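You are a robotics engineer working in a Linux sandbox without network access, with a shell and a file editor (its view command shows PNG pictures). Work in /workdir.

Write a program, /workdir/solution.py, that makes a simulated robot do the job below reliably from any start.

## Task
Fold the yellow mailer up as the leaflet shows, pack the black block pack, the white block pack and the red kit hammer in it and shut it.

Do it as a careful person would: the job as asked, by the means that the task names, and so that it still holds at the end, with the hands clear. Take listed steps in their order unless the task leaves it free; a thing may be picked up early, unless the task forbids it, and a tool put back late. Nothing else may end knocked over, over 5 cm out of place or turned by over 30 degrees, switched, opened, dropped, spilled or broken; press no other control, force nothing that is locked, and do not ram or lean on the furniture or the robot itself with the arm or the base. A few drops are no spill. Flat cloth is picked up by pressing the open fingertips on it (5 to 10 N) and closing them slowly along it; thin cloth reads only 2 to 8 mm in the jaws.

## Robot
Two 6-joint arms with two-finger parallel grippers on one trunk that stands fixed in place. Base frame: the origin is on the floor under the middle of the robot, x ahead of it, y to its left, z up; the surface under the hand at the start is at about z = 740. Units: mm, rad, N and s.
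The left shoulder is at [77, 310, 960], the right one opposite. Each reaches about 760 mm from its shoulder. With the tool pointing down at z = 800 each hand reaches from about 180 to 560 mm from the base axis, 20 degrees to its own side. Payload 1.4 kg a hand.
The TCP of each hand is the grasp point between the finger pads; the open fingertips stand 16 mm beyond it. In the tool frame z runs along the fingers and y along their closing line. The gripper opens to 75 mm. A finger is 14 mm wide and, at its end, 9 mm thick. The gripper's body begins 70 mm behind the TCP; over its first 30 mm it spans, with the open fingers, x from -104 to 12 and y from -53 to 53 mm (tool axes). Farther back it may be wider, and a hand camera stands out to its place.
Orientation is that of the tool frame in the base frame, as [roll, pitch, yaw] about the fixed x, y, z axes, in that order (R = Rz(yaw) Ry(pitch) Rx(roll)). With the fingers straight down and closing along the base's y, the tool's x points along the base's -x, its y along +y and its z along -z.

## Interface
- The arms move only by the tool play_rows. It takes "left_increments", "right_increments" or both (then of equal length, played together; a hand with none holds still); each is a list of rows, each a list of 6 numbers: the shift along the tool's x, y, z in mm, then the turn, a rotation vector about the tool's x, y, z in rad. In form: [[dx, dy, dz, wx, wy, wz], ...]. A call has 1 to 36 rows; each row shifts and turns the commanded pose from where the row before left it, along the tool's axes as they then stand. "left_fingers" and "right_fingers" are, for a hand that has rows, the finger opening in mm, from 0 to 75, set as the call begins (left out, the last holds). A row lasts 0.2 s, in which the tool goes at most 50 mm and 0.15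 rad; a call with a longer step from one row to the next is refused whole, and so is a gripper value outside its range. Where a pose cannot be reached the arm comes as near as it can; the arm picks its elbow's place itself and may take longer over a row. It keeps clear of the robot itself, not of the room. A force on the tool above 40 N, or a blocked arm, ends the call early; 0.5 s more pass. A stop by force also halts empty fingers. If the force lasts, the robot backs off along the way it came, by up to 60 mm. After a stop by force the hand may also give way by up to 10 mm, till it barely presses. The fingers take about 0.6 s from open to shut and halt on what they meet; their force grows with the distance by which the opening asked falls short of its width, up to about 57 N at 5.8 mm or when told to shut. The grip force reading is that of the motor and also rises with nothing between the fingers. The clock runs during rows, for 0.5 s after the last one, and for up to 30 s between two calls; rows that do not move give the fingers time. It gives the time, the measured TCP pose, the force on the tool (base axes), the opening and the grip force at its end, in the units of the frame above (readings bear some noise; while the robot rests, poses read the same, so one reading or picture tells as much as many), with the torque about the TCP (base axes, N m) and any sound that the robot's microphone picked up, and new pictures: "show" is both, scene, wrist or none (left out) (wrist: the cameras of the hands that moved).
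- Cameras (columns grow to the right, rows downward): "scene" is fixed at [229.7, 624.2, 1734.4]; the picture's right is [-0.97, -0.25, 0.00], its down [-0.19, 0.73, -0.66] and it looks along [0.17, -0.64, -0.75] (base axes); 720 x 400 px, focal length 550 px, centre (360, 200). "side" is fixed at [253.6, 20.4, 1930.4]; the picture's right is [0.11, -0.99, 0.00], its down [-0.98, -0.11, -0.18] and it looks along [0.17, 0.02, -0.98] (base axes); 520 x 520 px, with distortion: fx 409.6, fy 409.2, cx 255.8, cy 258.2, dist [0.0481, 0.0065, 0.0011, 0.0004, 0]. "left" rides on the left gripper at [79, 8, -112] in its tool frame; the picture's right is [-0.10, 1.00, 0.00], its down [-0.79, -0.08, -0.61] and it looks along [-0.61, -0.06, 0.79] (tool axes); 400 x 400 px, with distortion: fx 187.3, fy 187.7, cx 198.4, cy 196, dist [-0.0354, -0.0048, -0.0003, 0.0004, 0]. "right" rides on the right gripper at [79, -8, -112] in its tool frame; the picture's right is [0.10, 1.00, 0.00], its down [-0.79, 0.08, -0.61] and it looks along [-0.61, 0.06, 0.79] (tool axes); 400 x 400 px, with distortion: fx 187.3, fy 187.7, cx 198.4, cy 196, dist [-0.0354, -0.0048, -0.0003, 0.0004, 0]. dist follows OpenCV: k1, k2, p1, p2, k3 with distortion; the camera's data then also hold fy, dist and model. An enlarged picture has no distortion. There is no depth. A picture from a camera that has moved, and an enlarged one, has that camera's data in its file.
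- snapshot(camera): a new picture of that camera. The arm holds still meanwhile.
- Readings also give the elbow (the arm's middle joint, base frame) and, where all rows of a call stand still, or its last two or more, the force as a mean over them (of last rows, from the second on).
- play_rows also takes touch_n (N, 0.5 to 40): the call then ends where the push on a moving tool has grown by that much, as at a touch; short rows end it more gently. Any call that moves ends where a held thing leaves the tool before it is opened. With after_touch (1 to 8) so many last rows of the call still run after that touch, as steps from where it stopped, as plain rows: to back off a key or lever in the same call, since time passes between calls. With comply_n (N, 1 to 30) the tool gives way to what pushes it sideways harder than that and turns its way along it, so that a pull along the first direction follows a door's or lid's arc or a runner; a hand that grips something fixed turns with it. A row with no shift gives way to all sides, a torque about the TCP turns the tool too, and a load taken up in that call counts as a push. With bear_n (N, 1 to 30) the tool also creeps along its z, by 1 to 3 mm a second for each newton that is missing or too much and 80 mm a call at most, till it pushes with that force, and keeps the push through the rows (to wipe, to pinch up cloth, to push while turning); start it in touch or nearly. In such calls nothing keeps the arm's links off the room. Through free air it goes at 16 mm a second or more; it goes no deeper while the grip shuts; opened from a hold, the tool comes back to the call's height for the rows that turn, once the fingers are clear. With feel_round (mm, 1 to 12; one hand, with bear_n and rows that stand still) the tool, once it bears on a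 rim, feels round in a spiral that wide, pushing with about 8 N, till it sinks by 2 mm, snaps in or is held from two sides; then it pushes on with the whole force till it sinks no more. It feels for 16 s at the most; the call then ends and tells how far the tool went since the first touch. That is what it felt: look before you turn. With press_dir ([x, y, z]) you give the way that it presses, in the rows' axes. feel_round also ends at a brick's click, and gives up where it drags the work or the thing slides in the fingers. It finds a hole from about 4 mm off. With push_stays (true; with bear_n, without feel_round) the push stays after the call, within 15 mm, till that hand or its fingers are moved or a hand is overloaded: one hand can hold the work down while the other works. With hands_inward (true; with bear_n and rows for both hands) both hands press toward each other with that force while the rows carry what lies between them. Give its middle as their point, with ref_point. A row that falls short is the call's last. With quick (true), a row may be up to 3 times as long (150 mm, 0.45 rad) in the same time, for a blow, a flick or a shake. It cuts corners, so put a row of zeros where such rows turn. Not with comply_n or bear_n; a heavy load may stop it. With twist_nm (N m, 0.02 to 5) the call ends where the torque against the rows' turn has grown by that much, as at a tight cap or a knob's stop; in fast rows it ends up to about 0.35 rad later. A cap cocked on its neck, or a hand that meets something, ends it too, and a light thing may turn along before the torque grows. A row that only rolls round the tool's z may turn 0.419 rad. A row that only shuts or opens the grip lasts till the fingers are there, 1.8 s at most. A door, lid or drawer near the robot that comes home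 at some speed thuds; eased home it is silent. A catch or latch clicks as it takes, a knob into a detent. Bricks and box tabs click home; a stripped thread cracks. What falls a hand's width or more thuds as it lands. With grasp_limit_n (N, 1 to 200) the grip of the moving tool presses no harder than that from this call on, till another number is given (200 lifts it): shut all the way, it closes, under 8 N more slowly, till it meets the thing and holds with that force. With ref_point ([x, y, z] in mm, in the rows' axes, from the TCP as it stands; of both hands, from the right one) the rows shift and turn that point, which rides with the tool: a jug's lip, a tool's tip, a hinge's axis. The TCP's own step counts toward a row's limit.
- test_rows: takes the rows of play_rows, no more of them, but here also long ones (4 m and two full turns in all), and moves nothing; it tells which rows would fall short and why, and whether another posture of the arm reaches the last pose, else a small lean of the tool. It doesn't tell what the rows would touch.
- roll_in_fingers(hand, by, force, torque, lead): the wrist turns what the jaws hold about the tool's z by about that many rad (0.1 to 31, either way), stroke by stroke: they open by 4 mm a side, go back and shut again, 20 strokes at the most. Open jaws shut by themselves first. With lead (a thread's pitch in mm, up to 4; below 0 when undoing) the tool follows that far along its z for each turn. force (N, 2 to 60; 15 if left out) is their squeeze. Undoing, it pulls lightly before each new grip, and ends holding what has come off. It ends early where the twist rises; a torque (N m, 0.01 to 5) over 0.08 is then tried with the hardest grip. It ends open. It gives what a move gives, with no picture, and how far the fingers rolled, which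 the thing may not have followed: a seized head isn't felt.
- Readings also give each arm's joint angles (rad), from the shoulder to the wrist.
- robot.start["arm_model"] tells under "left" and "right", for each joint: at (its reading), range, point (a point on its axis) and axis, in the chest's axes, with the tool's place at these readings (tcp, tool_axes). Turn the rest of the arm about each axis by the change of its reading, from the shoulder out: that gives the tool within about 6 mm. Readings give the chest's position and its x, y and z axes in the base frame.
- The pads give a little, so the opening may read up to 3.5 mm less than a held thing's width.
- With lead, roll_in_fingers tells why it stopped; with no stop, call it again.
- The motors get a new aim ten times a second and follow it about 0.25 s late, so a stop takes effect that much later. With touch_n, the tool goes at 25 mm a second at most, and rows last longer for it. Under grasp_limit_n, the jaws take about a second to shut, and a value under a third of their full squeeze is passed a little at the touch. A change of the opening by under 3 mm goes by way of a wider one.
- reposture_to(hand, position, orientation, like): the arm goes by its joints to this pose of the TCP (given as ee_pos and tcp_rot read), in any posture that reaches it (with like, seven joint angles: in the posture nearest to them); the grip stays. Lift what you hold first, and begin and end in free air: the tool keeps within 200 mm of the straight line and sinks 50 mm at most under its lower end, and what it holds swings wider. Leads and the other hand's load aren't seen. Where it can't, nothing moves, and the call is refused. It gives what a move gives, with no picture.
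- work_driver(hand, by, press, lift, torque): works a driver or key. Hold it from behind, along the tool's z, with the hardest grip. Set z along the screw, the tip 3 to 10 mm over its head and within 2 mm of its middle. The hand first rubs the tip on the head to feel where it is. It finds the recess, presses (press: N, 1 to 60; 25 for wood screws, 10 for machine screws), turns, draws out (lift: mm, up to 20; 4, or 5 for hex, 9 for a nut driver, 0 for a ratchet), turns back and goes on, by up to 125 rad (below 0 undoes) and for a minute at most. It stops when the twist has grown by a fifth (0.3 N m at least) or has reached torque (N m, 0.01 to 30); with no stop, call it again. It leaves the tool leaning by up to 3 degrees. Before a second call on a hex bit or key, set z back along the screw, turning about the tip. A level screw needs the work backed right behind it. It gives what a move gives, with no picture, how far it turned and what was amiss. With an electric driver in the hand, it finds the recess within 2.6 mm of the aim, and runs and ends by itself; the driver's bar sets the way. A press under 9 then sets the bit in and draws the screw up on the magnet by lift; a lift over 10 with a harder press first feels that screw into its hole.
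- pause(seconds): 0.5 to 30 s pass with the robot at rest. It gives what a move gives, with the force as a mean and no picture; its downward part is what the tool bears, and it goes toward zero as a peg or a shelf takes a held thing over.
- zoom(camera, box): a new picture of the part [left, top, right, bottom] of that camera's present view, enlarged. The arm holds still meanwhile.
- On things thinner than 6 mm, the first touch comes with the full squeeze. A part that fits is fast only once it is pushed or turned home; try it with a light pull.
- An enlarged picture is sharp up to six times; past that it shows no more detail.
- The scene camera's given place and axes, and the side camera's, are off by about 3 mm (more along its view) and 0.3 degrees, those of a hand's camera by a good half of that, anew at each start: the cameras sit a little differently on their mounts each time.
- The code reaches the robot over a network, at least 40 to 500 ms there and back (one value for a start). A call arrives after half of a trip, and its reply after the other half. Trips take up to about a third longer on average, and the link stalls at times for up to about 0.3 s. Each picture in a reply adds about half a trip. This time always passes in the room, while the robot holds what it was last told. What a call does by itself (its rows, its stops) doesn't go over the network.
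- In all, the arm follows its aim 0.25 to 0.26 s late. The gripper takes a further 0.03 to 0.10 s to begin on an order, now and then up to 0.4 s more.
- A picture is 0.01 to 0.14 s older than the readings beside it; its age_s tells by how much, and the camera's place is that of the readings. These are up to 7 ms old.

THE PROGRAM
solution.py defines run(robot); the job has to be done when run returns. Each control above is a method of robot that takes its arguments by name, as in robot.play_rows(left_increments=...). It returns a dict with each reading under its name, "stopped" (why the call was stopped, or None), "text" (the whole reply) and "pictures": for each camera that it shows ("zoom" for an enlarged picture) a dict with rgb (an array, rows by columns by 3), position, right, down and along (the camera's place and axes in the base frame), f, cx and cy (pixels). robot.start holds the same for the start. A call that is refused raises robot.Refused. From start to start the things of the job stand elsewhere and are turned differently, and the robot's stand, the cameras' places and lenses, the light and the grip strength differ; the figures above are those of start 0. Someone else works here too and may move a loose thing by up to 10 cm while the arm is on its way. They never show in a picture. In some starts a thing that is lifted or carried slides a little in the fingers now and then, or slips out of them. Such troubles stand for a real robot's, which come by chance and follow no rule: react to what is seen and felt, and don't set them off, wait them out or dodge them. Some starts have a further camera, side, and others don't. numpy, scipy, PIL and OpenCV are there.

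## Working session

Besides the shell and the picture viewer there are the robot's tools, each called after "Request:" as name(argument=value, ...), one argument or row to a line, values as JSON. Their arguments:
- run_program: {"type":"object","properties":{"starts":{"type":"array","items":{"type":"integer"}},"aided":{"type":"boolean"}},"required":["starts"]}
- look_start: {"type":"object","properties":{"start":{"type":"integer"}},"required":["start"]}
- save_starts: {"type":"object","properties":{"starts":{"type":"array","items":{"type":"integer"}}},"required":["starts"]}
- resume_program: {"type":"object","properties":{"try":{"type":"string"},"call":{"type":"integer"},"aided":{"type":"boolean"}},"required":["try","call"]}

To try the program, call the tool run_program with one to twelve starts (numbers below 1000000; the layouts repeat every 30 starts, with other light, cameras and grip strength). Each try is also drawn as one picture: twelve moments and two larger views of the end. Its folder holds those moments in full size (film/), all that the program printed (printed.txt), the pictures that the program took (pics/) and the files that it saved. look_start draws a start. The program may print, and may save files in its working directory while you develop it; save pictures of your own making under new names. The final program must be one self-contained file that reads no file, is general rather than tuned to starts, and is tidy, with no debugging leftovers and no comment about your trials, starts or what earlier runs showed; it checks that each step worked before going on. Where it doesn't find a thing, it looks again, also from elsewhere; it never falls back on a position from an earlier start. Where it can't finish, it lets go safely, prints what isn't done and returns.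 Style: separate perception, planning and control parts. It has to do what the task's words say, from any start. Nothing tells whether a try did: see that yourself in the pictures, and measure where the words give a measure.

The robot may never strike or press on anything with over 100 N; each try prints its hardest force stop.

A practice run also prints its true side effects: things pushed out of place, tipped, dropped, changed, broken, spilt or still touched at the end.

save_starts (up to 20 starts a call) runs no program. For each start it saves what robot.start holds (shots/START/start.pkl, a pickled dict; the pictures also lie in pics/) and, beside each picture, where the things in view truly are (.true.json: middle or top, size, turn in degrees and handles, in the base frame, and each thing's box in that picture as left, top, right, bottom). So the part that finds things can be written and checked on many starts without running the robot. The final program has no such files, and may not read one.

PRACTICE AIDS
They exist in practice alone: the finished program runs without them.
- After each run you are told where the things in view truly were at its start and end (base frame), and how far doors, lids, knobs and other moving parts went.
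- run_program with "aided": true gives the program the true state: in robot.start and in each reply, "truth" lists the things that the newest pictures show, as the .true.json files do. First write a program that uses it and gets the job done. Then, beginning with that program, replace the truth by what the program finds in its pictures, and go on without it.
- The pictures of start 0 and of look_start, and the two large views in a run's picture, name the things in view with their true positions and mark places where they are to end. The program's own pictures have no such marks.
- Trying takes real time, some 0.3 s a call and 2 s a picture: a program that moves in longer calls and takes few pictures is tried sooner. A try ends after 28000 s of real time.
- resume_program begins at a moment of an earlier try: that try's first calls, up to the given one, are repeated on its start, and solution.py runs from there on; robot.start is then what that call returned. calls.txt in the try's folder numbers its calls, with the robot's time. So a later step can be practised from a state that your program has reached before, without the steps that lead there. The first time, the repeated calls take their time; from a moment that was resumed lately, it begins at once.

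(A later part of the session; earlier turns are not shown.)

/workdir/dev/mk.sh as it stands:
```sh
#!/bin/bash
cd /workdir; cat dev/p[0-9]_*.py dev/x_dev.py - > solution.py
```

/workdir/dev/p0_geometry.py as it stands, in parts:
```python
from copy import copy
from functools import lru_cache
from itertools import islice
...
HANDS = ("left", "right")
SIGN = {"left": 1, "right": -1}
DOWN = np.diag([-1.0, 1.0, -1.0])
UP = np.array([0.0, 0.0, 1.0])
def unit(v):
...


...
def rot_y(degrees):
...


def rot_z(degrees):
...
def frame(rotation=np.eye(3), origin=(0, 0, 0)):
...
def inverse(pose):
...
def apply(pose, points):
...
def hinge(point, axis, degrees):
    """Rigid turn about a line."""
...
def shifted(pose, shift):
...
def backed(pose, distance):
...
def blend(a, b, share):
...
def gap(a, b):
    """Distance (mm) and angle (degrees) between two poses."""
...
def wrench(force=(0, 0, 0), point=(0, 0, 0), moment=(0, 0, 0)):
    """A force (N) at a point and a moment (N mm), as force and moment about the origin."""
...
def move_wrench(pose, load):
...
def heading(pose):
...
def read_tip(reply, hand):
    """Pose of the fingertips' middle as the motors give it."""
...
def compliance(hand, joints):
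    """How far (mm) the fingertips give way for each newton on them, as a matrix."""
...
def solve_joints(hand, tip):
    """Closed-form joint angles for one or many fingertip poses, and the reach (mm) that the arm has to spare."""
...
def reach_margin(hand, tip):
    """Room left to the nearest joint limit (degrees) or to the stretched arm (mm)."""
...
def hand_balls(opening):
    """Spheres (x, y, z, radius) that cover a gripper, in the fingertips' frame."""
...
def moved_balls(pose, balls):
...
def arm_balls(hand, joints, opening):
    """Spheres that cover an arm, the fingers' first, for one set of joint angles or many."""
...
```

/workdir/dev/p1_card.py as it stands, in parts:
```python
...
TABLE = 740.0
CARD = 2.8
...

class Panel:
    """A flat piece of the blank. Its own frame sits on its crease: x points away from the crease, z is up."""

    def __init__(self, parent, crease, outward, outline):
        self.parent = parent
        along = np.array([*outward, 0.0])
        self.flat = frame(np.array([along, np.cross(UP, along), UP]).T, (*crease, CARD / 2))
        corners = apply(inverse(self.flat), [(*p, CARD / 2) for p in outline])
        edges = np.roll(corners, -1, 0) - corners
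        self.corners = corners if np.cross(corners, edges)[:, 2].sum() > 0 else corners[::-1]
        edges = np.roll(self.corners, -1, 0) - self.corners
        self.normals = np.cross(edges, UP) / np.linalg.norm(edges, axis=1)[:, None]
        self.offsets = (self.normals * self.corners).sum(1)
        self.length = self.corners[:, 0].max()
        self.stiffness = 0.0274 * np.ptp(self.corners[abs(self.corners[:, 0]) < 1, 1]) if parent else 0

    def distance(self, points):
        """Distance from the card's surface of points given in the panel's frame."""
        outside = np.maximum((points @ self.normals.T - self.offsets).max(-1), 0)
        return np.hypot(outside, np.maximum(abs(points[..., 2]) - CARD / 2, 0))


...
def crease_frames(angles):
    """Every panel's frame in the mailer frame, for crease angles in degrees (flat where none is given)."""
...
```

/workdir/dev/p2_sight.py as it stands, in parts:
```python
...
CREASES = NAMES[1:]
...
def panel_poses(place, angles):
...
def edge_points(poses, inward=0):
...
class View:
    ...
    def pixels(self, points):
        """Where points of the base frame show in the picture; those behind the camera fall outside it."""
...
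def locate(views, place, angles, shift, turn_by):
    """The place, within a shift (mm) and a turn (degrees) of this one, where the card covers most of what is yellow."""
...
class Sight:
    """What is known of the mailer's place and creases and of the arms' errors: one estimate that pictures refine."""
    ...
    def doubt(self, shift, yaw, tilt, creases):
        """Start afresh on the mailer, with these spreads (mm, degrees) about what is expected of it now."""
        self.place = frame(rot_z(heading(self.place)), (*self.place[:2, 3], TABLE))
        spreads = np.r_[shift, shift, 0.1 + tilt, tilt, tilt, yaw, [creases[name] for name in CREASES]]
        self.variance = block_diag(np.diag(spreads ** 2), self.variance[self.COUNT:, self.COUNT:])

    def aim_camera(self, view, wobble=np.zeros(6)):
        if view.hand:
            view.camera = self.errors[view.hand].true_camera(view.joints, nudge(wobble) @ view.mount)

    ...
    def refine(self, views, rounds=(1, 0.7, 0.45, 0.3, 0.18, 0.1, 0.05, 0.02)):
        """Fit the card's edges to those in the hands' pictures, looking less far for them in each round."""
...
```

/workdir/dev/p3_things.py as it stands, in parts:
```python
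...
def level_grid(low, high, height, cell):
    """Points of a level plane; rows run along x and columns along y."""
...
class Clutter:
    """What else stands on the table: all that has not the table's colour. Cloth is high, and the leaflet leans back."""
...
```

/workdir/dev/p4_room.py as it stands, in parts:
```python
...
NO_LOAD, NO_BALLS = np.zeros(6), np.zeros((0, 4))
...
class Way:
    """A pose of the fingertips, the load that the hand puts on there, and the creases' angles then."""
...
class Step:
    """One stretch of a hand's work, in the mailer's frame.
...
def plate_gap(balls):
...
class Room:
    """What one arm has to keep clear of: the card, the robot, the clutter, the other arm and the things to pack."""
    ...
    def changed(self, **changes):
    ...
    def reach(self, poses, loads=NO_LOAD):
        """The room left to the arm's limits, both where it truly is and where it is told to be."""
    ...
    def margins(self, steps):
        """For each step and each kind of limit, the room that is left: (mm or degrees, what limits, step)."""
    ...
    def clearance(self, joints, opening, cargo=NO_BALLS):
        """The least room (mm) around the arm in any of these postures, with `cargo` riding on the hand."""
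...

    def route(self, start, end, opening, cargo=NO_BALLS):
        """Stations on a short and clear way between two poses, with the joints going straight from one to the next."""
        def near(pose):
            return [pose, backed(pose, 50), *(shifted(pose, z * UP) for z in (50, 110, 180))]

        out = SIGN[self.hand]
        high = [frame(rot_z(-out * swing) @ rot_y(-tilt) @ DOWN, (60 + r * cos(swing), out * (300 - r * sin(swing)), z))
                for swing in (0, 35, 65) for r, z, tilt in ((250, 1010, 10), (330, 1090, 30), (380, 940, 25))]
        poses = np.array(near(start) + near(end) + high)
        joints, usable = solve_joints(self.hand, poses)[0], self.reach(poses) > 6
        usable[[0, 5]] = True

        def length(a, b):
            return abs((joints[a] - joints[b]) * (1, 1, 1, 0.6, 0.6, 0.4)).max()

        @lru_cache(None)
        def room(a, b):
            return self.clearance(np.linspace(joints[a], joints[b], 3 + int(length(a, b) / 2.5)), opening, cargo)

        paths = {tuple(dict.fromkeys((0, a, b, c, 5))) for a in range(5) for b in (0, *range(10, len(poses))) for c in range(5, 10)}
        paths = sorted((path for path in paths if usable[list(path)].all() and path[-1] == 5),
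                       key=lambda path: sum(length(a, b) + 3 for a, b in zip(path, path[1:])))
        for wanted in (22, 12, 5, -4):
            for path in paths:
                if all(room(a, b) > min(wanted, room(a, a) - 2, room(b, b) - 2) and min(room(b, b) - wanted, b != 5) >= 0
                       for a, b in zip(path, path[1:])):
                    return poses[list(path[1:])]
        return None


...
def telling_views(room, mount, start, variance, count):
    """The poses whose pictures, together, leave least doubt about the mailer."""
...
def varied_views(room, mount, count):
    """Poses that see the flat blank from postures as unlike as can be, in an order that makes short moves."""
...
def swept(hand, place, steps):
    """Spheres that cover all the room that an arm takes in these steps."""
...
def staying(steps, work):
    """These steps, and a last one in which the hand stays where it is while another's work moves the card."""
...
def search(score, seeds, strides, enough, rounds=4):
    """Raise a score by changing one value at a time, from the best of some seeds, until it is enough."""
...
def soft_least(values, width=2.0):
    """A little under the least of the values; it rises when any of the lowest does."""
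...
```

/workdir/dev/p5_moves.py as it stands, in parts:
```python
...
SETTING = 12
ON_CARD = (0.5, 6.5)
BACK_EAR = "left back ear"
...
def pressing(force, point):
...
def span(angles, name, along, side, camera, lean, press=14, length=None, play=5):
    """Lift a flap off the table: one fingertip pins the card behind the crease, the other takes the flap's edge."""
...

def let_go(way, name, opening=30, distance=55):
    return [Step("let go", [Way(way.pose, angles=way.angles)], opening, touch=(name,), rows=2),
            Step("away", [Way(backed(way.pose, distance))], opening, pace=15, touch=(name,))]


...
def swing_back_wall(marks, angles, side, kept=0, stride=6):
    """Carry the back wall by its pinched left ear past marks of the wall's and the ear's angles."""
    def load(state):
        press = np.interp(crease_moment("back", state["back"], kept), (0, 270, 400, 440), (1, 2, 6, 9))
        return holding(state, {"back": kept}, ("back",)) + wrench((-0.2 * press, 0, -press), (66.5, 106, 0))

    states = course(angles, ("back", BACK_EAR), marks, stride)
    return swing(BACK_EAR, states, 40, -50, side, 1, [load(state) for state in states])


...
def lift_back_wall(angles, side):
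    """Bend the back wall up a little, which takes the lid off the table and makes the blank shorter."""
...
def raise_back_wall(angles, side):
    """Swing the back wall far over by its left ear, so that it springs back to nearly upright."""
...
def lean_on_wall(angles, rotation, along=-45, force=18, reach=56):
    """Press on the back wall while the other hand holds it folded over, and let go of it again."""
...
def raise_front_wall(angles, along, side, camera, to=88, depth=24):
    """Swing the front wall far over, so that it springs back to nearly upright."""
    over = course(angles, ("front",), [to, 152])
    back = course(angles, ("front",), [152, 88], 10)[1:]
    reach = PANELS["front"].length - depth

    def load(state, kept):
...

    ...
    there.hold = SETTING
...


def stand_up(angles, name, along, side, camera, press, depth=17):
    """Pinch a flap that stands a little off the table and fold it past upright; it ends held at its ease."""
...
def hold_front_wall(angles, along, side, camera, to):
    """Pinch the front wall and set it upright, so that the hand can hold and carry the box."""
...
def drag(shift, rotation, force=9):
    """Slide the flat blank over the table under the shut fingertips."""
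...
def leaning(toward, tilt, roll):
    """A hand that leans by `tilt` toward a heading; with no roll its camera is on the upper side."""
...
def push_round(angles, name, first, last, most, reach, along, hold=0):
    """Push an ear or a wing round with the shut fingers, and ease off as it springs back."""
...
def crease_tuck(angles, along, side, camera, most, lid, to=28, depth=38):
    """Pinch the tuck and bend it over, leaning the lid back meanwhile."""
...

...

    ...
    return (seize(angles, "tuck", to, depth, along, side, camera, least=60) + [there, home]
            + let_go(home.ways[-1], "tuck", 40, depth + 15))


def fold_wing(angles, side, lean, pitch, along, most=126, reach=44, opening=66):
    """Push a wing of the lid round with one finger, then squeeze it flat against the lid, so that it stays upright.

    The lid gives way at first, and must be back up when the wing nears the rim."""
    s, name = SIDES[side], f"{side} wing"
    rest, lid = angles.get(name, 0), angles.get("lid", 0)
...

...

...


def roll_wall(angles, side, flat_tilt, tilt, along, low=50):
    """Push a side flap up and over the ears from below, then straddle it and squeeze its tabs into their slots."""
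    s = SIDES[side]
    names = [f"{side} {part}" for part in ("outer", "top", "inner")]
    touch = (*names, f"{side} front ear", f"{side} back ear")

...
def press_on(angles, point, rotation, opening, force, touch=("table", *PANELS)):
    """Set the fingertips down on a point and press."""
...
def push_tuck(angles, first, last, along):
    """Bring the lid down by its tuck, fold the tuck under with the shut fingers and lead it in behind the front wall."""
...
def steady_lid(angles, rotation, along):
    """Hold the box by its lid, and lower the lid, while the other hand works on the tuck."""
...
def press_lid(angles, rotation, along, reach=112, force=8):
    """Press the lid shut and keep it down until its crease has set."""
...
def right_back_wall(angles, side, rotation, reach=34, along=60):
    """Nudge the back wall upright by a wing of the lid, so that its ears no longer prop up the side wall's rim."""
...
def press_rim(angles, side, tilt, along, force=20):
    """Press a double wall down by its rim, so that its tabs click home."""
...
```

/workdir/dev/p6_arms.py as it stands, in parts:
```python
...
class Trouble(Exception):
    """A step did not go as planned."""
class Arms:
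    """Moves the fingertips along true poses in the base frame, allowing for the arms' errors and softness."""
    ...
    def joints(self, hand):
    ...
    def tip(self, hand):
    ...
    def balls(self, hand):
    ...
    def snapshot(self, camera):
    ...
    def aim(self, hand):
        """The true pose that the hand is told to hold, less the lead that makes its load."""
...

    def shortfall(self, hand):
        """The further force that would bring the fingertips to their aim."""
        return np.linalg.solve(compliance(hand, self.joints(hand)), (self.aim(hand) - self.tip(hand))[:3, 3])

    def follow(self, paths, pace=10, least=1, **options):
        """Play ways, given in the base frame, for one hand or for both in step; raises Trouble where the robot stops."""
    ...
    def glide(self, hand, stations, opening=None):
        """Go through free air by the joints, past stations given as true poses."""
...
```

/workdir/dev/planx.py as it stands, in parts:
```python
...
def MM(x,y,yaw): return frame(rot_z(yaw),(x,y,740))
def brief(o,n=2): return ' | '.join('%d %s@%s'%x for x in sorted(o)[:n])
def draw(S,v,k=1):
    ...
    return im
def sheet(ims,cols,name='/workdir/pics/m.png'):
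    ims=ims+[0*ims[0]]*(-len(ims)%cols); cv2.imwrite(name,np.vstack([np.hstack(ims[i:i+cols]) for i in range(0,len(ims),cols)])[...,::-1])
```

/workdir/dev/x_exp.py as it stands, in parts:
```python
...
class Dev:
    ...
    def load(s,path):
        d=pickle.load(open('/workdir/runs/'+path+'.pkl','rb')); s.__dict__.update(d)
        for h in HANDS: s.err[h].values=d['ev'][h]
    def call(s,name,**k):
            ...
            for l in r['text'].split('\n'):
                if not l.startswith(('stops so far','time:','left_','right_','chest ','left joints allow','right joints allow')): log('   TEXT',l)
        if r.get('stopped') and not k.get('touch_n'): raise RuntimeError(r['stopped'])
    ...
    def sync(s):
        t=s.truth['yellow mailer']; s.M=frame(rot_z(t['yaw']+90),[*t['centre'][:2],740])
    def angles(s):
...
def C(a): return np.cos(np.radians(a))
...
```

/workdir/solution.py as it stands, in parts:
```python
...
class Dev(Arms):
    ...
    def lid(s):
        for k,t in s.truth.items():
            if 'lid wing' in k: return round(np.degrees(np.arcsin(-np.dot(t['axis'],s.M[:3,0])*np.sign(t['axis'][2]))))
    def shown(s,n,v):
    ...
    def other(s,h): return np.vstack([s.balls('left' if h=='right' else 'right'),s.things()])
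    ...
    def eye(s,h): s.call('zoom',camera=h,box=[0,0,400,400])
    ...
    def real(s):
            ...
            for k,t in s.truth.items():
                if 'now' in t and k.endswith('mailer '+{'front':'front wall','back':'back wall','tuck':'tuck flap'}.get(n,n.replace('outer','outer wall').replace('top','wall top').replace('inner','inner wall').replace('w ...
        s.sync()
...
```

```bash
cd /workdir/dev; cat > p7_bench.py <<'E'


# ---------------------------------------------------------------- control: two hands at one mailer

OTHER = {"left": "right", "right": "left"}
PARK = {"left": frame(rot_y(-10) @ DOWN, (330, 250, 980)), "right": frame(rot_y(-10) @ DOWN, (330, -500, 980))}


class Bench:
    """Joins what is seen, planned and done: it keeps the picture of the mailer true while the hands work on it."""

    def __init__(self, robot):
        self.sight = Sight()
        self.arms = Arms(robot, self.sight.errors)
        self.first_views = [self.arms.view(*entry) for entry in robot.start["pictures"].items()]
        self.mounts = {view.hand: view.mount for view in self.first_views}
        self.fixed_cameras = [name for name in robot.start["pictures"] if name not in HANDS]
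        self.clutter, self.holder, self.things, self.worked = None, None, NO_BALLS, set()

    @property
    def place(self):
        return self.sight.place

    @property
    def angles(self):
        return self.sight.angles

    def expect(self, angles):
        """Note the angles that creases should have by now; those that change will be measured with more care."""
        self.worked.update(name for name, angle in angles.items() if abs(angle - self.angles[name]) > 4)
        self.sight.angles = {**self.angles, **angles}

    def room(self, hand):
        return Room(self.sight.errors[hand], self.place, self.angles, self.clutter, self.arms.balls(OTHER[hand]), self.things)

    def go(self, hand, pose, opening=None, cargo=NO_BALLS):
        if gap(self.arms.aim(hand), pose) < (1, 1) and opening is None:
            return
        stations = self.room(hand).route(self.arms.aim(hand), pose, max(self.arms.width(hand), opening or 0), cargo)
        if stations is None:
            raise Trouble(f"the {hand} hand finds no free way")
        self.arms.glide(hand, stations, opening)

    def park(self, hand):
        if self.holder == hand:
            self.release(hand)
        self.go(hand, PARK[hand])

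    def plan(self, room, make, seeds, strides, enough=8):
        """The steps that `make` gives for the values, near some seeds, that leave room enough."""
        steps = make(*search(lambda *values: room.score(make(*values)), seeds, strides, enough)[0])
        least, what, step = min(room.margins(steps))
        if least < -4:
            raise Trouble(f"the {room.hand} hand has no room for '{step}' because of {what}")
        return steps

    def play(self, **steps):
        for way in (way for step in steps.values() for way in step.ways if way.angles):
            self.expect(way.angles)
        self.arms.play(self.place, **steps)

    def perform(self, hand, steps, approach=True):
        if approach:
            self.go(hand, self.place @ steps[0].ways[0].pose, steps[0].fingers)
        for step in steps:
            self.play(**{hand: step})

    def attempt(self, hand, make, seeds, strides, enough=8):
        self.perform(hand, self.plan(self.room(hand), make, seeds, strides, enough))

    def steer(self, lead, direction, limits, extra=0.0, **steps):
        """Play steps in short stretches, and let one hand push harder along a direction for as long as it lags."""
        for first in [*range(0, len(steps[lead].ways), 3), -1]:
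            parts = {hand: Step(step.name, step.ways[first:][:3]) for hand, step in steps.items()}
            along = direction(parts[lead].ways[-1].angles)
            parts[lead].ways = [Way(way.pose, way.load + wrench(extra * along, way.pose[:3, 3]), way.angles)
                                for way in parts[lead].ways]
            self.play(**parts)
            extra = np.clip(extra + 0.8 * self.arms.shortfall(lead, self.place[:3, :3] @ along), *limits)
        return extra

    def stance(self, hand):
        """Where a hand is told to be and what it puts on, in the mailer's frame."""
        return Way(inverse(self.place) @ self.arms.aim(hand), move_wrench(inverse(self.place), self.arms.load[hand]))

    def hold(self, hand, to):
        """Hold the box down by its front wall, with that wall at this angle."""
        if self.holder != hand:
            self.park(OTHER[hand])
            s = SIGN[hand]
            self.attempt(hand, lambda side: hold_front_wall(self.angles, -58 * s, side * s, -s, to), [(32,)], (6,), 6)
            self.holder, pose = hand, self.stance(hand).pose
            self.play(**{hand: Step("press", [Way(pose, pressing(5, pose[:3, 3]))], holds=ON_CARD)})

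    def carry(self, hand, target):
        """Slide the mailer to another place by the panel that a hand holds."""
        stance, grip = self.stance(hand), inverse(self.place) @ self.arms.tip(hand)
        moves = [blend(np.eye(4), inverse(self.place) @ target, share) for share in np.linspace(0, 1, 8)]
        try:
            self.play(**{hand: Step("carry", [Way(move @ stance.pose, move_wrench(move, stance.load)) for move in moves],
                                    holds=(0.5, 12))})
        finally:
            self.sight.place = on_table(self.arms.tip(hand) @ inverse(grip))

    def release(self, hand, opening=50):
        self.holder = None
        self.perform(hand, let_go(self.stance(hand), opening), approach=False)

    def lift_off(self, hand):
        pose = self.stance(hand).pose
        self.play(**{hand: Step("off", [Way(shifted(pose, z * UP)) for z in (0, 12, 60)])})

    def withdraw(self):
        """After trouble: stop pushing, let go, and take both hands away from the mailer."""
        for hand in sorted(HANDS, key=lambda hand: hand == self.holder):
            if self.room(hand).clearance(solve_joints(hand, self.arms.aim(hand)[None])[0], self.arms.width(hand)) < 12:
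                with suppress(Trouble):
                    width = self.arms.width(hand)
                    self.arms.follow({hand: [Way(self.arms.tip(hand))]}, least=3,
                                     **{hand + "_fingers": min(75.0, width + 25 * (width > 0.5))})
                    self.arms.follow({hand: [Way(pose) for pose in self.room(hand).way_out(self.arms.aim(hand), self.arms.width(hand))]})
            with suppress(Trouble):
                self.go(hand, PARK[hand])
        self.holder = None

    def picture_from(self, hand, pose):
        self.go(hand, pose, 75)
        return self.arms.snapshot(hand)

    def look(self, hand, count=2):
        """Measure the mailer's place and creases with a hand's camera; look for it farther off if it is not where expected."""
        for shift in (0, 60, 150):
            if shift:
                views = views + [self.arms.snapshot(camera) for camera in self.fixed_cameras]
                self.sight.place = locate(views, self.place, self.angles, shift, shift / 3)
            expected = self.sight.loosened(self.worked)
            poses = telling_views(self.room(hand), self.mounts[hand], self.arms.aim(hand), expected.mailer_variance(), count)
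            views = [self.picture_from(hand, pose) for pose in poses]
            if views and self.sight.measure(views, self.worked):
                self.worked = set()
                return
        raise Trouble("the mailer cannot be made out")
E
cat > p8_job.py <<'E'


# ---------------------------------------------------------------- the job

class Unfinished(Exception):
    """A part of the job that could not be done."""


class Job(Bench):
    """The leaflet's steps, then the packing, then the lid. Each step is measured, and tried again if it falls short."""

    def stages(self):
        return {
            "finding the mailer": self.survey,
            "bringing the blank into reach": self.fetch_blank,
            "folding up the front wall": self.fold_front_wall,
            "folding up the back wall": self.fold_back_wall,
            "folding the left side": partial(self.fold_side, "left"),
            "folding the right side": partial(self.fold_side, "right"),
            **{"packing the " + name: partial(self.pack, name) for name in ITEMS},
            "folding the lid's wings and tuck": self.fold_lid,
            "shutting the lid": self.shut,
        }

    def achieve(self, done, action, hand, tries=4):
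        """Act until the goal is met; `hand` looks at the outcome each time."""
        for _ in range(tries):
            if done():
                return
            try:
                action()
                self.look(hand)
            except Trouble as trouble:
                self.recover(trouble, hand)
        if not done():
            raise Unfinished

    def recover(self, trouble, hand):
        print("Trouble:", trouble)
        self.withdraw()
        self.look(hand, 3)

    def fold(self, name, least, action, hand):
        self.achieve(lambda: self.angles[name] >= least, action, hand)

    def best_place(self, seeds, work, carrier=None, strides=(16, 16, 4), enough=6):
        """A place near one of the seeds where the card stands free and there is room for the hands' work, and that room."""
        grip = self.stance(carrier).pose if carrier else None

        def score(*values):
            place = table_place(*values)
            rooms = [self.room(hand).changed(place=place, arm=NO_BALLS, angles=angles).score(steps) for hand, angles, steps in work]
            return soft_least(rooms + [self.room(carrier or "right").sliding(place, grip)])

        values, best = search(score, seeds, strides, enough, rounds=3)
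        return table_place(*values), best

    def survey(self):
        """Find the blank, learn the arms' errors from pictures of it, and map what else is on the table."""
        views = list(self.first_views)
        for hand, stations in (("left", (230, -20)), ("right", (-180, -420))):
            for y in stations:
                self.arms.glide(hand, [frame(rot_y(-12) @ DOWN, (370, y, 1040))])
                views.append(self.arms.snapshot(hand))
            self.arms.glide(hand, [PARK[hand]])
            if hand == "left":
                continue
        self.sight.place = locate(views, table_place(400, -150, 0), self.angles, 240, 60)
        self.clutter = Clutter(views, self.place)
        self.sight.doubt(20, 5, 0.02, dict.fromkeys(CREASES, 0.3))
        for hand in ("right", "left"):
            for pose in varied_views(self.room(hand), self.mounts[hand], 13):
                with suppress(Trouble):
                    views.append(self.picture_from(hand, pose))
                    self.sight.learn(views[-1])
            self.park(hand)
        for view in views:
            self.sight.aim_camera(view)
        self.clutter = Clutter(views, self.place)
        self.survey_views = views

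    def span_ear(self, angles, side=-15):
        return span(dict(angles, **{BACK_EAR: 0}), BACK_EAR, -35, side, 1, 62)

    def stand_ear(self, angles, side=-15):
        return stand_up(angles, BACK_EAR, -28, side, 1, 0.5, 20)

    def wall_work(self):
        """The main steps of folding both walls, for judging a place."""
        flat = dict(self.angles, **{BACK_EAR: 45, "back": min(self.angles["back"], 32)})
        stood, raised = dict(flat, front=48), dict(flat, front=84)
        return [("right", flat, span(dict(flat, front=0), "front", 30, -15, -1, 42)[1:4]),
                ("left", stood, raise_front_wall(stood, -50, 35, -1)[1:-1]),
                ("left", raised, raise_back_wall(raised, 26)[1:-2])]

    def fetch_blank(self):
        """Bring the blank to where the left hand can swing both walls: by a fingertip first, then by an ear."""
        def ear_work():
            raised = dict(self.angles, **{BACK_EAR: 26})
            return [("right", self.angles, self.span_ear(self.angles)), ("right", raised, self.stand_ear(raised))]

        def lift_ear():
            here = (*self.place[:2, 3], heading(self.place))
            if self.best_place([here], ear_work(), strides=(0, 0, 0))[1] < 0:
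                target = self.best_place([here, (335, -255, here[2])], ear_work(), strides=(16, 16, 0))[0]
                shift = apply(inverse(self.place), target[:3, 3])
                self.attempt("right", lambda tilt: drag(shift, self.place[:3, :3].T @ rot_y(-tilt) @ DOWN), [(0,)], (5,))
                self.sight.place = target
                self.look("right")
            self.attempt("right", partial(self.span_ear, self.angles), [(-15,)], (6,))

        def carry_by_ear():
            self.attempt("right", partial(self.stand_ear, self.angles), [(-15,)], (8,))
            target, room = self.best_place(WALL_PLACES, self.wall_work(), "right")
            if room < 0:
                ready = dict(self.angles, **{BACK_EAR: 48})
                target = self.best_place([(340, -250, 16), (325, -230, 10)], [("left", ready, lift_back_wall(ready, 20))], "right")[0]
            self.carry("right", target)
            self.release("right")
            self.expect({BACK_EAR: 49})
            self.park("right")

        def carry_by_wall():
            self.attempt("left", partial(lift_back_wall, self.angles), [(20,)], (6,), 6)
            self.carry("left", self.best_place(WALL_PLACES, self.wall_work(), "left")[0])
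            self.release("left")
            self.expect({"back": 33, BACK_EAR: 42})

        def in_reach():
            here = (*self.place[:2, 3], heading(self.place))
            return self.best_place([here], self.wall_work(), strides=(0, 0, 0))[1] > -3

        self.fold(BACK_EAR, 14, lift_ear, "right")
        self.fold(BACK_EAR, 36, carry_by_ear, "left")
        self.achieve(in_reach, carry_by_wall, "left")

    def fold_front_wall(self):
        def lift():
            self.park("left")
            self.attempt("right", lambda along, side: span(dict(self.angles, front=0), "front", along, side, -1, 42), [(30, -15)], (10, 6))

        def stand():
            self.park("left")
            self.attempt("right", lambda along, side: stand_up(self.angles, "front", along, side, 1, 3), [(30, 15)], (10, 6))
            self.release("right")
            self.expect({"front": 49})
            self.park("right")

        def swing_over():
            self.attempt("left", lambda along, side: raise_front_wall(self.angles, along, side, -1), [(-50, 35)], (8, 5), 6)
            self.release("left")
            self.expect({"front": 84})

        self.fold("front", 9, lift, "right")
        self.fold("front", 36, stand, "left")
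        self.fold("front", 72, swing_over, "left")

    def fold_back_wall(self):
        def swing_over():
            angles = self.angles
            steps = self.plan(self.room("left").changed(arm=NO_BALLS), partial(raise_back_wall, angles), [(26,)], (4,), 6)
            *there, further, ease, home = steps
            right = self.room("right").changed(arm=swept("left", self.place, there))
            pin = self.plan(right, lambda u, v, *lean: staying(press_on(angles, (u, v, CARD), leaning(*lean), 50, 9), there),
                            [(0, -215, -138, 20, 0)], (10, 10, 16, 8, 20))
            self.perform("right", pin[:-1])
            self.perform("left", there)
            self.lift_off("right")
            folded = self.angles
            over, touch, lean, off = self.plan(self.room("right"), lambda *lean: lean_on_wall(folded, leaning(*lean)),
                                               [(-110, 20, roll) for roll in (0, 90, -90, 180)], (16, 8, 20), 6)
            self.perform("right", [over, touch])
            self.play(right=lean, left=further)
            self.play(right=off, left=ease)
            self.expect({"lid": 0})
            self.park("right")
            self.perform("left", [home], approach=False)
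            self.release("left")
            self.expect({"back": 84, "lid": 0, "right back ear": -22})

        self.fold("back", 77, swing_over, "left")

    def take_to(self, holder, seed, work, to):
        """Have a hand hold the box at a place near the seed that suits the other hand's work."""
        if self.holder != holder:
            self.hold(holder, to)
            self.carry(holder, self.best_place([seed], work(), holder)[0])
            self.look(OTHER[holder])

    def fold_side(self, side):
        """Turn one side's ears in, roll its flap over them, and press the tabs home."""
        s, holder = SIGN[side], OTHER[side]
        ears = [f"{side} {end} ear" for end in ("front", "back")]
        flap = [f"{side} {part}" for part in ("outer", "top", "inner")]
        self.arms.heard = ""

        def work():
            ready = dict(self.angles, **dict.fromkeys(ears, 85))
            return [(side, ready, roll_wall(ready, side, 0, 24, -8))]

        def hold():
            self.take_to(holder, (400, -255, -10) if side == "left" else (400, -150, -10), work, 88 if side == "left" else 91)

        def push_ear(name):
            hold()
            most = 146 if name == BACK_EAR or self.angles[name] > 50 else 138
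            self.attempt(side, lambda a, b, c, d, e, f: push_round(self.angles, name, (s * a, b, s * c), (s * d, e, s * f), most, 48, 24, SETTING),
                         EAR_SEEDS, (16, 8, 20) * 2, 6)
            self.expect({name: 84})

        def roll():
            hold()
            steps = self.plan(self.room(side), partial(roll_wall, self.angles, side), [(0, 24, -8)], (0, 4, 0), 3)
            level = self.stance(holder)
            tipped = hinge((0, -s * 108, 0), (s, 0, 0), 11) @ level.pose
            self.play(**{holder: Step("tip", [Way(level.pose), Way(tipped)], pace=6, holds=ON_CARD)})
            self.perform(side, steps[:2])
            self.play(**{holder: Step("level", [Way(level.pose), level], pace=6, holds=ON_CARD)})
            self.perform(side, steps[2:], approach=False)

        def latch():
            hold()
            if self.angles["back"] < 87:
                self.attempt(side, lambda a, b, c: right_back_wall(self.angles, side, leaning(s * a, b, s * c)),
                             [(90, 43, 70), (98, 80, 80)], (16, 8, 20), 3)
                self.expect({"back": 87})
            self.attempt(side, lambda tilt: press_rim(self.angles, side, tilt, -10), [(28,)], (4,), 3)

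        def latched():
            return self.arms.heard.count("click") >= 2

        for ear in ears:
            self.fold(ear, 76, partial(push_ear, ear), side)
        self.achieve(lambda: latched() or sum(self.angles[name] for name in flap) > 235, roll, side)
        self.achieve(latched, latch, side)

    def pack(self, name):
        pass

    def fold_lid(self):
        def wing_steps(angles, side, lean=70, pitch=0):
            return fold_wing(angles, side, lean, pitch, 65)

        def hold(side):
            self.take_to(OTHER[side], (400, -90, 0), lambda: [(side, self.angles, wing_steps(self.angles, side, 64))], 91)

        def wing(side):
            hold(side)
            self.attempt(side, partial(wing_steps, self.angles, side), [(70, 0), (59, 2)], (8, 10), 3)

        def tuck():
            hold("left")
            to = max(28, self.angles["tuck"] + 6)
            self.attempt("left", lambda side: crease_tuck(self.angles, 65, side, 1, 88, -10, to), [(-30,)], (6,), 4)

        for side in ("right", "left"):
            self.fold(f"{side} wing", 88, partial(wing, side), side)
        self.fold("tuck", 42, tuck, "left")

    def shut(self):
        def lead_in():
            if self.holder:
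                self.carry(self.holder, table_place(395, -95, 0))
                self.park(self.holder)
                self.look("left")
            angles = dict(self.angles, back=90.5)
            left = self.plan(self.room("left").changed(arm=NO_BALLS), lambda *lean: push_tuck(angles, lean[:3], lean[3:], 0),
                             [(104, 43, -110, 160, 30, -80)], (16, 8, 20) * 2, 5)
            right = self.plan(self.room("right").changed(arm=swept("left", self.place, left[2:])),
                              lambda *lean: steady_lid(angles, leaning(*lean), 0), [(-82, 47, -80), (-74, 37, 0)], (16, 8, 20), 6)
            self.perform("left", left[:1])
            self.steer("left", lambda state: -UP, (-0.5, 3), left=left[1])
            self.perform("right", right[:2])
            extra = 0
            for index in (2, 3):
                extra = self.steer("right", lambda state: crease_frames(state)["lid"][:3, 2], (-2, 4), extra, left=left[index], right=right[index])
            self.play(left=left[4], right=right[4])
            self.lift_off("right")
            self.park("right")

        def press():
            self.attempt("left", lambda *lean: press_lid(self.angles, leaning(*lean), 0), [(130, 25, 90), (130, 25, -90)], (16, 8, 20), 6)

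        self.fold("lid", 58, lead_in, "left")
        self.fold("lid", 86, press, "left")


WALL_PLACES = [(410, -260, 28), (410, -290, 28), (405, -235, 28)]
EAR_SEEDS = [(100, 30, 180, 90, 45, 180), (100, 5, 0, 74, 30, 0), (104, 42, 90, 134, 56, 90), (116, 34, 30, 174, 18, 80),
             (72, 46, 75, 144, 56, 110)]
E
python3 - <<'E'
import re
def sub(f,a,b):
    s=open(f).read(); assert a in s,(f,a); open(f,'w').write(s.replace(a,b,1))
sub('p0_geometry.py','from copy import copy\nfrom functools import lru_cache','from contextlib import suppress\nfrom copy import copy\nfrom functools import lru_cache, partial')
sub('p1_card.py','class Panel:','''def table_place(x, y, yaw):
    return frame(rot_z(yaw), (x, y, TABLE))


def on_table(pose):
    return table_place(*pose[:2, 3], heading(pose))


class Panel:''')
sub('p2_sight.py','frame(rot_z(heading(self.place)), (*self.place[:2, 3], TABLE))','on_table(self.place)')
sub('p2_sight.py','''    def aim_camera(self''','''    def loosened(self, worked):
        """A copy with the doubt that is left after the hands have worked on these creases."""
        sight = copy(self)
        sight.errors = dict(self.errors)
        sight.doubt(7, 2.5, 0.25, {name: 10 if name in worked else 3 for name in CREASES})
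        return sight

    def mailer_variance(self):
        return self.variance[:self.COUNT, :self.COUNT]

    def adopt(self, other):
        self.place, self.angles, self.variance, self.support = other.place, other.angles, other.variance, other.support
        self.errors.update(other.errors)

    def learn(self, view):
        return self.refine([view])

    def measure(self, views, worked):
        sight = self.loosened(worked)
        self.share = sight.refine(views)
        self.adopt(sight)
        return True

    def aim_camera(self''')
sub('p4_room.py','''    def route(self''','''    def sliding(self, target, grip=None):
        """The room left to the card, and to the hand that holds it at `grip`, on the way to another place."""
        places = np.array([blend(self.place, target, share) for share in np.linspace(0.2, 1, 5)])
        card = edge_points(panel_poses(np.eye(4), self.angles))[::3]
        rooms = [self.clutter.gap(moved_balls(places, np.c_[card, np.zeros(len(card))]))]
        if grip is not None:
            rooms += [self.reach(places @ grip).min(), plate_gap(moved_balls(places @ grip, hand_balls(0))) - 10]
        return min(rooms)

    def way_out(self, pose, opening):
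        """Poses on the clearest short way from between the card's panels."""
        ways = [[shifted(pose, share * 65 * unit(up * UP - back * pose[:3, 2] + out * aside)) for share in (0.3, 0.6, 1)]
                for aside in [unit((pose - self.place)[:3, 3] * (1, 1, 0))]
                for up, back, out in ((0, 1, 0), (1, 0, 0), (1, 1, 0), (0, 1, 1), (0.2, 0, 1))]
        return max(ways, key=lambda way: min(self.reach(np.array(way)).min(), 15)
                   + sum(min(self.clearance(solve_joints(self.hand, pose[None])[0], opening), 10) for pose in way))

    def route(self''')
sub('p5_moves.py','''def let_go(way, name, opening=30, distance=55):
    return [Step("let go", [Way(way.pose, angles=way.angles)], opening, touch=(name,), rows=2),
            Step("away", [Way(backed(way.pose, distance))], opening, pace=15, touch=(name,))]''','''def let_go(way, opening, distance=55, touch=()):
    return [Step("let go", [Way(way.pose, angles=way.angles)], opening, touch=touch, rows=2),
            Step("away", [Way(backed(way.pose, distance))], opening, pace=15, touch=touch)]''')
sub('p5_moves.py','let_go(home.ways[-1], "tuck", 40, depth + 15)','let_go(home.ways[-1], 40, depth + 15, ("tuck",))')
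sub('p6_arms.py','''    def shortfall(self, hand):
        """The further force that would bring the fingertips to their aim."""
        return np.linalg.solve(compliance(hand, self.joints(hand)), (self.aim(hand) - self.tip(hand))[:3, 3])''','''    def shortfall(self, hand, direction):
        """The further force along a direction that would bring the fingertips level with their aim."""
        return direction @ (self.aim(hand) - self.tip(hand))[:3, 3] / (direction @ compliance(hand, self.joints(hand)) @ direction)''')
E
cp x_dev.py old/x_dev2.py
cat > x_dev.py <<'E'


# ---------------------------------------------------------------- dev harness
import pickle,sys,os,time,traceback
np.set_printoptions(precision=1,suppress=True,linewidth=200)
LOG=open('log.txt','w')
def log(*a): print(*a,file=LOG,flush=True)
def brief(o,n=2): return ' | '.join('%d %s@%s'%x for x in sorted(o)[:n])
def short(n): return ''.join(w[0] for w in n.split()) if ' ' in n else n[0].upper()
def pl(p): return '(%.0f,%.0f,%.1f)'%(p[0,3],p[1,3],heading(p))
class DevArms(Arms):
    n=0
    def call(s,control,**k):
        s.n+=1; r=super().call(control,**k)
        if 'time' in r:
            for l in r['text'].split('\n'):
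                if not l.startswith(('stops so far','time:','left_','right_','chest ','left joints allow','right joints allow')): log('   TEXT',s.n,l[:170])
        if 'truth' in r: s.truth={t['name']:t for t in r['truth']}; s.seen.update(s.truth)
        return r
    def view(s,camera,picture):
        v=super().view(camera,picture)
        v.raw=(picture,np.vstack([arm_balls(h,s.joints(h),s.width(h)) if h==camera else s.balls(h) for h in HANDS]),v.hand,v.joints,read_tip(s.reply,camera) if v.hand else np.eye(4))
        return v
BaseArms=Arms; Arms=DevArms
def true_state(T):
    out={}
    for n in CREASES:
        for k,t in T.items():
            if 'now' in t and k.endswith('mailer '+{'front':'front wall','back':'back wall','tuck':'tuck flap'}.get(n,n.replace('outer','outer wall').replace('top','wall top').replace('inner','inner wall').replace('wing','lid wing'))): out[n]=t['now']
    m=T.get('yellow mailer'); M=table_place(*m['centre'][:2],m['yaw']+90) if m else None
    if 'lid' not in out and M is not None and 'back' in out:
        for k,t in T.items():
            if 'lid wing' in k:
                a=M[:3,:3].T@t['axis']; g=np.degrees(np.arctan2(a[2],a[0]))-out['back']; out['lid']=(g+60)%180-60
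    return M,out
class Dev(Job):
    fix=True; verbose=1
    def __init__(s,robot):
        DevArms.seen={}; super().__init__(robot); s.gauge=None; s.looks=0; s.t0=time.process_time(); s.stage=0
        m=s.sight.measure
    def save(s,name):
        a={k:v for k,v in vars(s.arms).items() if k not in('robot','errors')}; a['reply']=dict(a['reply'],pictures={})
        pickle.dump(({k:v for k,v in vars(s).items() if k not in('arms','first_views','survey_views','sight','clutter')},vars(s.sight),s.clutter and vars(s.clutter),a),open(f's{s.arms.n}.pkl','wb'))
    def load(s,path):
        j,si,c,a=pickle.load(open('/workdir/runs/'+path+'.pkl','rb')); vars(s).update(j); e=s.sight.errors; vars(s.sight).update(si); e.update(si['errors']); s.sight.errors=e
        s.clutter=Clutter.__new__(Clutter); vars(s.clutter).update(c); vars(s.arms).update(a); s.t0=time.process_time()
    def __getstate__(s): return {}
    def plan(s,room,make,seeds,strides,enough=8):
        t=time.process_time(); v,b=search(lambda *v:room.score(make(*v)),seeds,strides,enough); m=room.margins(make(*v))
        if min(m)[0]<4 or s.verbose>1: log('  plan',room.hand[0],np.round(v),brief(m),'%.1fs'%(time.process_time()-t))
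        return super().plan(room,make,[v],np.multiply(strides,0),enough)
    def best_place(s,seeds,work,carrier=None,strides=(16,16,4),enough=6):
        t=time.process_time(); p,b=super().best_place(seeds,work,carrier,strides,enough)
        log('  place',pl(p),'%.0f'%b,'slide %.0f'%s.room(carrier or 'right').sliding(p,s.stance(carrier).pose if carrier else None),brief([m for h,a,st in work for m in s.room(h).changed(place=p,arm=NO_BALLS,angles=a).margins(st)]) if b<enough else '','%.1fs'%(time.process_time()-t)); return p,b
    def play(s,**steps):
        try: super().play(**steps)
        finally:
            for h,st in steps.items():
                t=inverse(s.place)@s.arms.tip(h); g=inverse(s.place)@s.arms.aim(h); e=t[:3,3]-g[:3,3]
                if s.verbose>1 or np.linalg.norm(e)>12: log('   ',s.arms.n,st.name,h[0],np.round(t[:3,3]).astype(int),'err',np.round(e).astype(int),'%.0fdeg'%gap(t,g)[1],'w',s.arms.width(h))
    def compare(s):
        M,A=true_state(s.arms.seen); txt=''
        if M is not None:
            if s.gauge is None: s.gauge=s.place@inverse(M); log('  gauge',(s.place-M)[:3,3],'%.1f'%heading(s.gauge))
            M=on_table(s.gauge@M); d=inverse(M)@s.place; txt='d%s'%pl(d)
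            if s.fix and (np.linalg.norm(d[:2,3])>9 or abs(heading(d))>3): s.sight.place=M; txt+=' FIXED'
        for n in CREASES:
            a=s.angles[n]; new=abs(a-s.shown.get(n,0))>3 if hasattr(s,'shown') else False; off=n in A and abs(a-A[n])>3
            if new or off: txt+=' %s=%.0f'%(short(n),a)+('[%.0f]'%A[n] if n in A else '')
            if n in A and s.fix and abs(a-A[n])>6: s.sight.angles[n]=A[n]; txt+='!'
        s.shown=dict(s.angles); return txt,M,A
    def look(s,hand,count=2):
        got=[]; sight=s.sight
        def measure(views,worked):
            pre=dict(vars(sight)); pre.pop('measure'); pre=pickle.dumps(pre); t=time.process_time(); ok=Sight.measure(sight,views,worked); got.append((pre,[v.raw for v in views],set(worked),time.process_time()-t)); return ok
        sight.measure=measure; s.arms.seen={}
        try: super().look(hand,count)
        finally:
            del sight.measure; txt,M,A=s.compare()
            if got: pickle.dump((got,M,A),open(f'look{s.arms.n}.pkl','wb')); log(s.arms.n,'t%d'%s.arms.reply['time'],'look',hand[0],pl(s.place),'%.2f'%getattr(sight,'share',0),'x%d'%len(got) if len(got)>1 else '',txt)
            s.save('s')
    def survey(s):
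        super().survey(); log(s.arms.n,'survey',pl(s.place),'back',s.clutter.back,s.compare()[0]); pickle.dump(([v.raw for v in s.survey_views],s.arms.seen,s.gauge),open('survey.pkl','wb'))
    def recover(s,trouble,hand):
        log(s.arms.n,'TROUBLE',trouble); s.zoom(); super().recover(trouble,hand)
    def zoom(s,cams=('scene','side'),p=(0,0,50),size=420):
        for v,cam in zip([v for v in s.first_views if not v.hand],s.fixed_cameras):
            if cam in cams:
                q=apply(s.place,p); uv=v.pixels(q); r=size/2*v.picture['f']/np.linalg.norm(q-v.camera[:3,3]); H,W=v.card.shape; rx=r*W/H
                with suppress(Exception): s.arms.call('zoom',camera=cam,box=[int(max(0,uv[0]-rx)),int(max(0,uv[1]-r)),int(min(W,uv[0]+rx)),int(min(H,uv[1]+r))])
    def work(s,first=None,last=99):
        for i,(name,stage) in enumerate(s.stages().items()):
            if (s.stage if first is None else first)<=i<=last:
                s.stage=i; s.save('s'); log('==',i,name,'call',s.arms.n,'t%d'%s.arms.reply['time'],'cpu%d'%(time.process_time()-s.t0))
                try: stage()
                except Exception as e:
                    log('FAILED',repr(e),'' if isinstance(e,Unfinished) else traceback.format_exc()[-700:]); s.zoom(); return
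        s.stage=last+1; s.save('s'); log('== end call',s.arms.n,'t%d'%s.arms.reply['time'],'cpu%d'%(time.process_time()-s.t0))
E
./mk.sh <<'E'
def run(robot):
    d=Dev(robot); d.work()
E
cd ..; python3 -c "import solution"; rm -f log.txt
```

```text
(no output)
```

```bash
cd /workdir/dev; cat > mock.py <<'E'
import sys,os,glob,json,pickle,time
os.makedirs('/tmp/mock',exist_ok=True); os.chdir('/tmp/mock')
src=''.join(open(f).read() for f in sorted(glob.glob('/workdir/dev/p[0-9]_*.py')))+open('/workdir/dev/x_dev.py').read()
open('/tmp/mock/mocked.py','w').write(src); exec(compile(src,'/tmp/mock/mocked.py','exec'))
LOG=sys.stdout
class Fake(DevArms):
    def call(s,control,**k):
        s.n+=1
        if control=='pause': s.reply['time']+=k['seconds']
        if control=='play_rows':
            s.reply['time']+=.7+.2*max(len(k.get(h+'_increments',())) for h in HANDS)
            for h in HANDS:
                if h+'_fingers' in k: s.reply[h+'_width']=k[h+'_fingers']
                for r in k.get(h+'_increments',()): assert np.linalg.norm(r[:3])<50 and np.linalg.norm(r[3:])<.15,('row',r)
                if reach_margin(h,s.command[h])<2: log('   REACH',h,s.n,reach_margin(h,s.command[h]))
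        return dict(s.reply,stopped=None)
    def joints(s,h): return solve_joints(h,s.aim(h))[0]
    def play(s,place,**steps):
        steps={h:copy(st) for h,st in steps.items()}; w={h:st.width for h,st in steps.items()}
        for st in steps.values(): st.holds=None
        super().play(place,**steps)
        for h in w:
            if w[h] is not None: s.reply[h+'_width']=w[h]
        if any(st.name=='seat' for st in steps.values()) : s.heard+='click'
        if any(st.name=='press' and st.ways[-1].pose[2,3]>70 for st in steps.values()) : s.heard+='click'
    def snapshot(s,c): s.reply['time']+=.5
Arms=Fake
class Mock(Dev):
    def save(s,n): pass
    def zoom(s,*a): pass
    def survey(s):
        m=s.T['yellow mailer']; s.sight.place=table_place(*m['centre'][:2],m['yaw']+90)
        s.clutter=Clutter(s.first_views,s.place); 
        g=level_grid(Clutter.CORNER,(900,550),TABLE,5); taken=np.zeros(g.shape[:2],bool)
        for n,t in s.T.items():
            if 'centre' in t and 'size' in t and not n.startswith(('yellow','goal')) and 'table' not in n and 'now' not in t:
                q=apply(inverse(table_place(*t['centre'][:2],t['yaw'])),g); taken|=(abs(q[...,0])<t['size'][0]/2+2)&(abs(q[...,1])<t['size'][1]/2+2)
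        s.clutter.layers=[(27,5*(cv2.distanceTransform(np.uint8(~taken),cv2.DIST_L2,5)-.5))]; s.clutter.back=min(t['centre'][0]-45 for n,t in s.T.items() if 'leaflet' in n)
        for h in HANDS: s.arms.glide(h,[PARK[h]])
        log('start',pl(s.place),s.clutter.back)
    def look(s,hand,count=2):
        a=s.sight.angles
        if s.arms.heard.count('click'): pass
        if s.real_looks:
            for p in telling_views(s.room(hand),s.mounts[hand],s.arms.aim(hand),s.sight.loosened(s.worked).mailer_variance(),count): s.picture_from(hand,p)
        log(s.arms.n,'look',hand[0],pl(s.place),' '.join('%s=%.0f'%(short(n),a[n]) for n in s.worked)); s.worked=set()
class R: pass
def mock(k,real=True,last=99,cls=Mock):
    r=R(); r.start=pickle.load(open(f'/workdir/shots/{k}/start.pkl','rb')); d=cls(r); d.real_looks=real
    d.T={t['name']:t for f in glob.glob(f'/workdir/shots/{k}/pics/*.true.json') for t in json.load(open(f))['things']}
    d.work(0,last); return d
if __name__=='__main__':
    for k in sys.argv[1:]: log('#### start',k); mock(int(k))
E
export OMP_NUM_THREADS=1; python3 - <<'E'
import json,glob
T={t['name']:t for f in glob.glob(f'/workdir/shots/0/pics/*.true.json') for t in json.load(open(f))['things']}
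for n,t in T.items():
    if 'now' not in t: print(n,{k:v for k,v in t.items() if k not in('name','box')})
E
timeout 550 python3 mock.py 0
```

```text
yellow mailer {'centre': [382.0, -214.0, 741.0], 'size': [216.0, 133.0, 3.0], 'yaw': -98.0, 'tilt': 0, 'foot_top_z': [740.0, 743.0]}
black block pack {'centre': [414.0, 159.0, 756.0], 'size': [88.0, 54.0, 17.0], 'yaw': -121.0, 'tilt': 0, 'foot_top_z': [748.0, 765.0]}
yellow mailer inside {'top': [386.0, -214.0, 743.0], 'size': [172.0, 106.0], 'yaw': -98.0}
white block pack {'centre': [490.0, 122.0, 756.0], 'size': [88.0, 54.0, 17.0], 'yaw': -118.0, 'tilt': 0, 'foot_top_z': [748.0, 765.0]}
red kit hammer {'centre': [605.0, 65.0, 756.0], 'size': [120.0, 58.0, 16.0], 'yaw': -26.0, 'tilt': 1, 'foot_top_z': [747.0, 764.0]}
black two-by-six brick {'centre': [324.0, 438.0, 746.0], 'size': [48.0, 16.0, 11.0], 'yaw': 92.0, 'tilt': 0, 'foot_top_z': [740.0, 751.0]}
yellow two-by-two brick {'centre': [423.0, 453.0, 746.0], 'size': [16.0, 16.0, 11.0], 'yaw': 95.0, 'tilt': 0, 'foot_top_z': [740.0, 751.0]}
white base plate {'centre': [380.0, 579.0, 742.0], 'size': [112.0, 96.0, 5.0], 'yaw': -88.0, 'tilt': 0, 'foot_top_z': [740.0, 745.0]}
black two-by-four brick {'centre': [420.0, 329.0, 746.0], 'size': [32.0, 16.0, 11.0], 'yaw': -88.0, 'tilt': 0, 'foot_top_z': [740.0, 751.0]}
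#### start 0
== 0 finding the mailer call 0 t0 cpu0
FAILED ValueError('min() iterable argument is empty') Traceback (most recent call last):
  File "/tmp/mock/mocked.py", line 2168, in work
    try: stage()
         ~~~~~^^
  File "/workdir/dev/mock.py", line 38, in survey
    s.clutter.layers=[(27,5*(cv2.distanceTransform(np.uint8(~taken),cv2.DIST_L2,5)-.5))]; s.clutter.back=min(t['centre'][0]-45 for n,t in s.T.items() if 'leaflet' in n)
                                                                                                         ~~~^^^^^^^^^^^^^^^^^^^^^^^^^^^^^^^^^^^^^^^^^^^^^^^^^^^^^^^^^^^^
ValueError: min() iterable argument is empty
```

```bash
cd /workdir/dev; python3 - <<'E'
s=open('mock.py').read()
a=s.index("        g=level_grid(Clutter"); b=s.index("        for h in HANDS: s.arms.glide(h,[PARK[h]])")
open('mock.py','w').write(s[:a]+s[b:])
E
export OMP_NUM_THREADS=1; cat > /tmp/t4.py <<'E'
exec(open('/workdir/dev/mock.py').read().split("if __name__")[0])
ims=[]
for k in range(20):
    d=mock(k,last=0); C=d.clutter
    im=np.dstack([(C.layers[0][1]<0)*160,(C.layers[1][1]<0)*255,0*C.layers[0][1]]).astype(np.uint8).copy()
    for p in edge_points(panel_poses(d.place,d.angles)): im[tuple(np.rint((p[:2]-C.CORNER)/5).astype(int).clip(0,149 if 0 else (149,279)))]=255
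    im[min(149,int((C.back-150)/5)),::3]=(0,255,255)
    im=im[::-1,::-1].copy(); cv2.putText(im,str(k),(3,14),0,.5,(255,255,255)); ims.append(im)
cv2.imwrite('/workdir/pics/m.png',np.vstack([np.hstack(ims[i:i+4]) for i in range(0,20,4)])[...,::-1])
E
python3 /tmp/t4.py | grep start
```

```text
start (382,-214,-8.0) 810.0
start (374,-225,-3.0) 725.0
start (423,-228,18.0) 770.0
start (330,-202,-5.0) 725.0
start (431,-262,21.0) 785.0
start (451,-257,-25.0) 780.0
start (372,-120,-9.0) 725.0
start (404,-243,18.0) 785.0
start (317,-217,10.0) 570.0
start (363,-97,28.0) 740.0
start (441,-199,-6.0) 785.0
start (396,-294,-8.0) 780.0
start (404,-240,-38.0) 735.0
start (380,-107,29.0) 720.0
start (405,-179,-14.0) 785.0
start (398,-217,-35.0) 785.0
start (385,-174,-16.0) 715.0
start (353,-228,10.0) 740.0
start (353,-218,-36.0) 635.0
start (343,-207,16.0) 690.0
```

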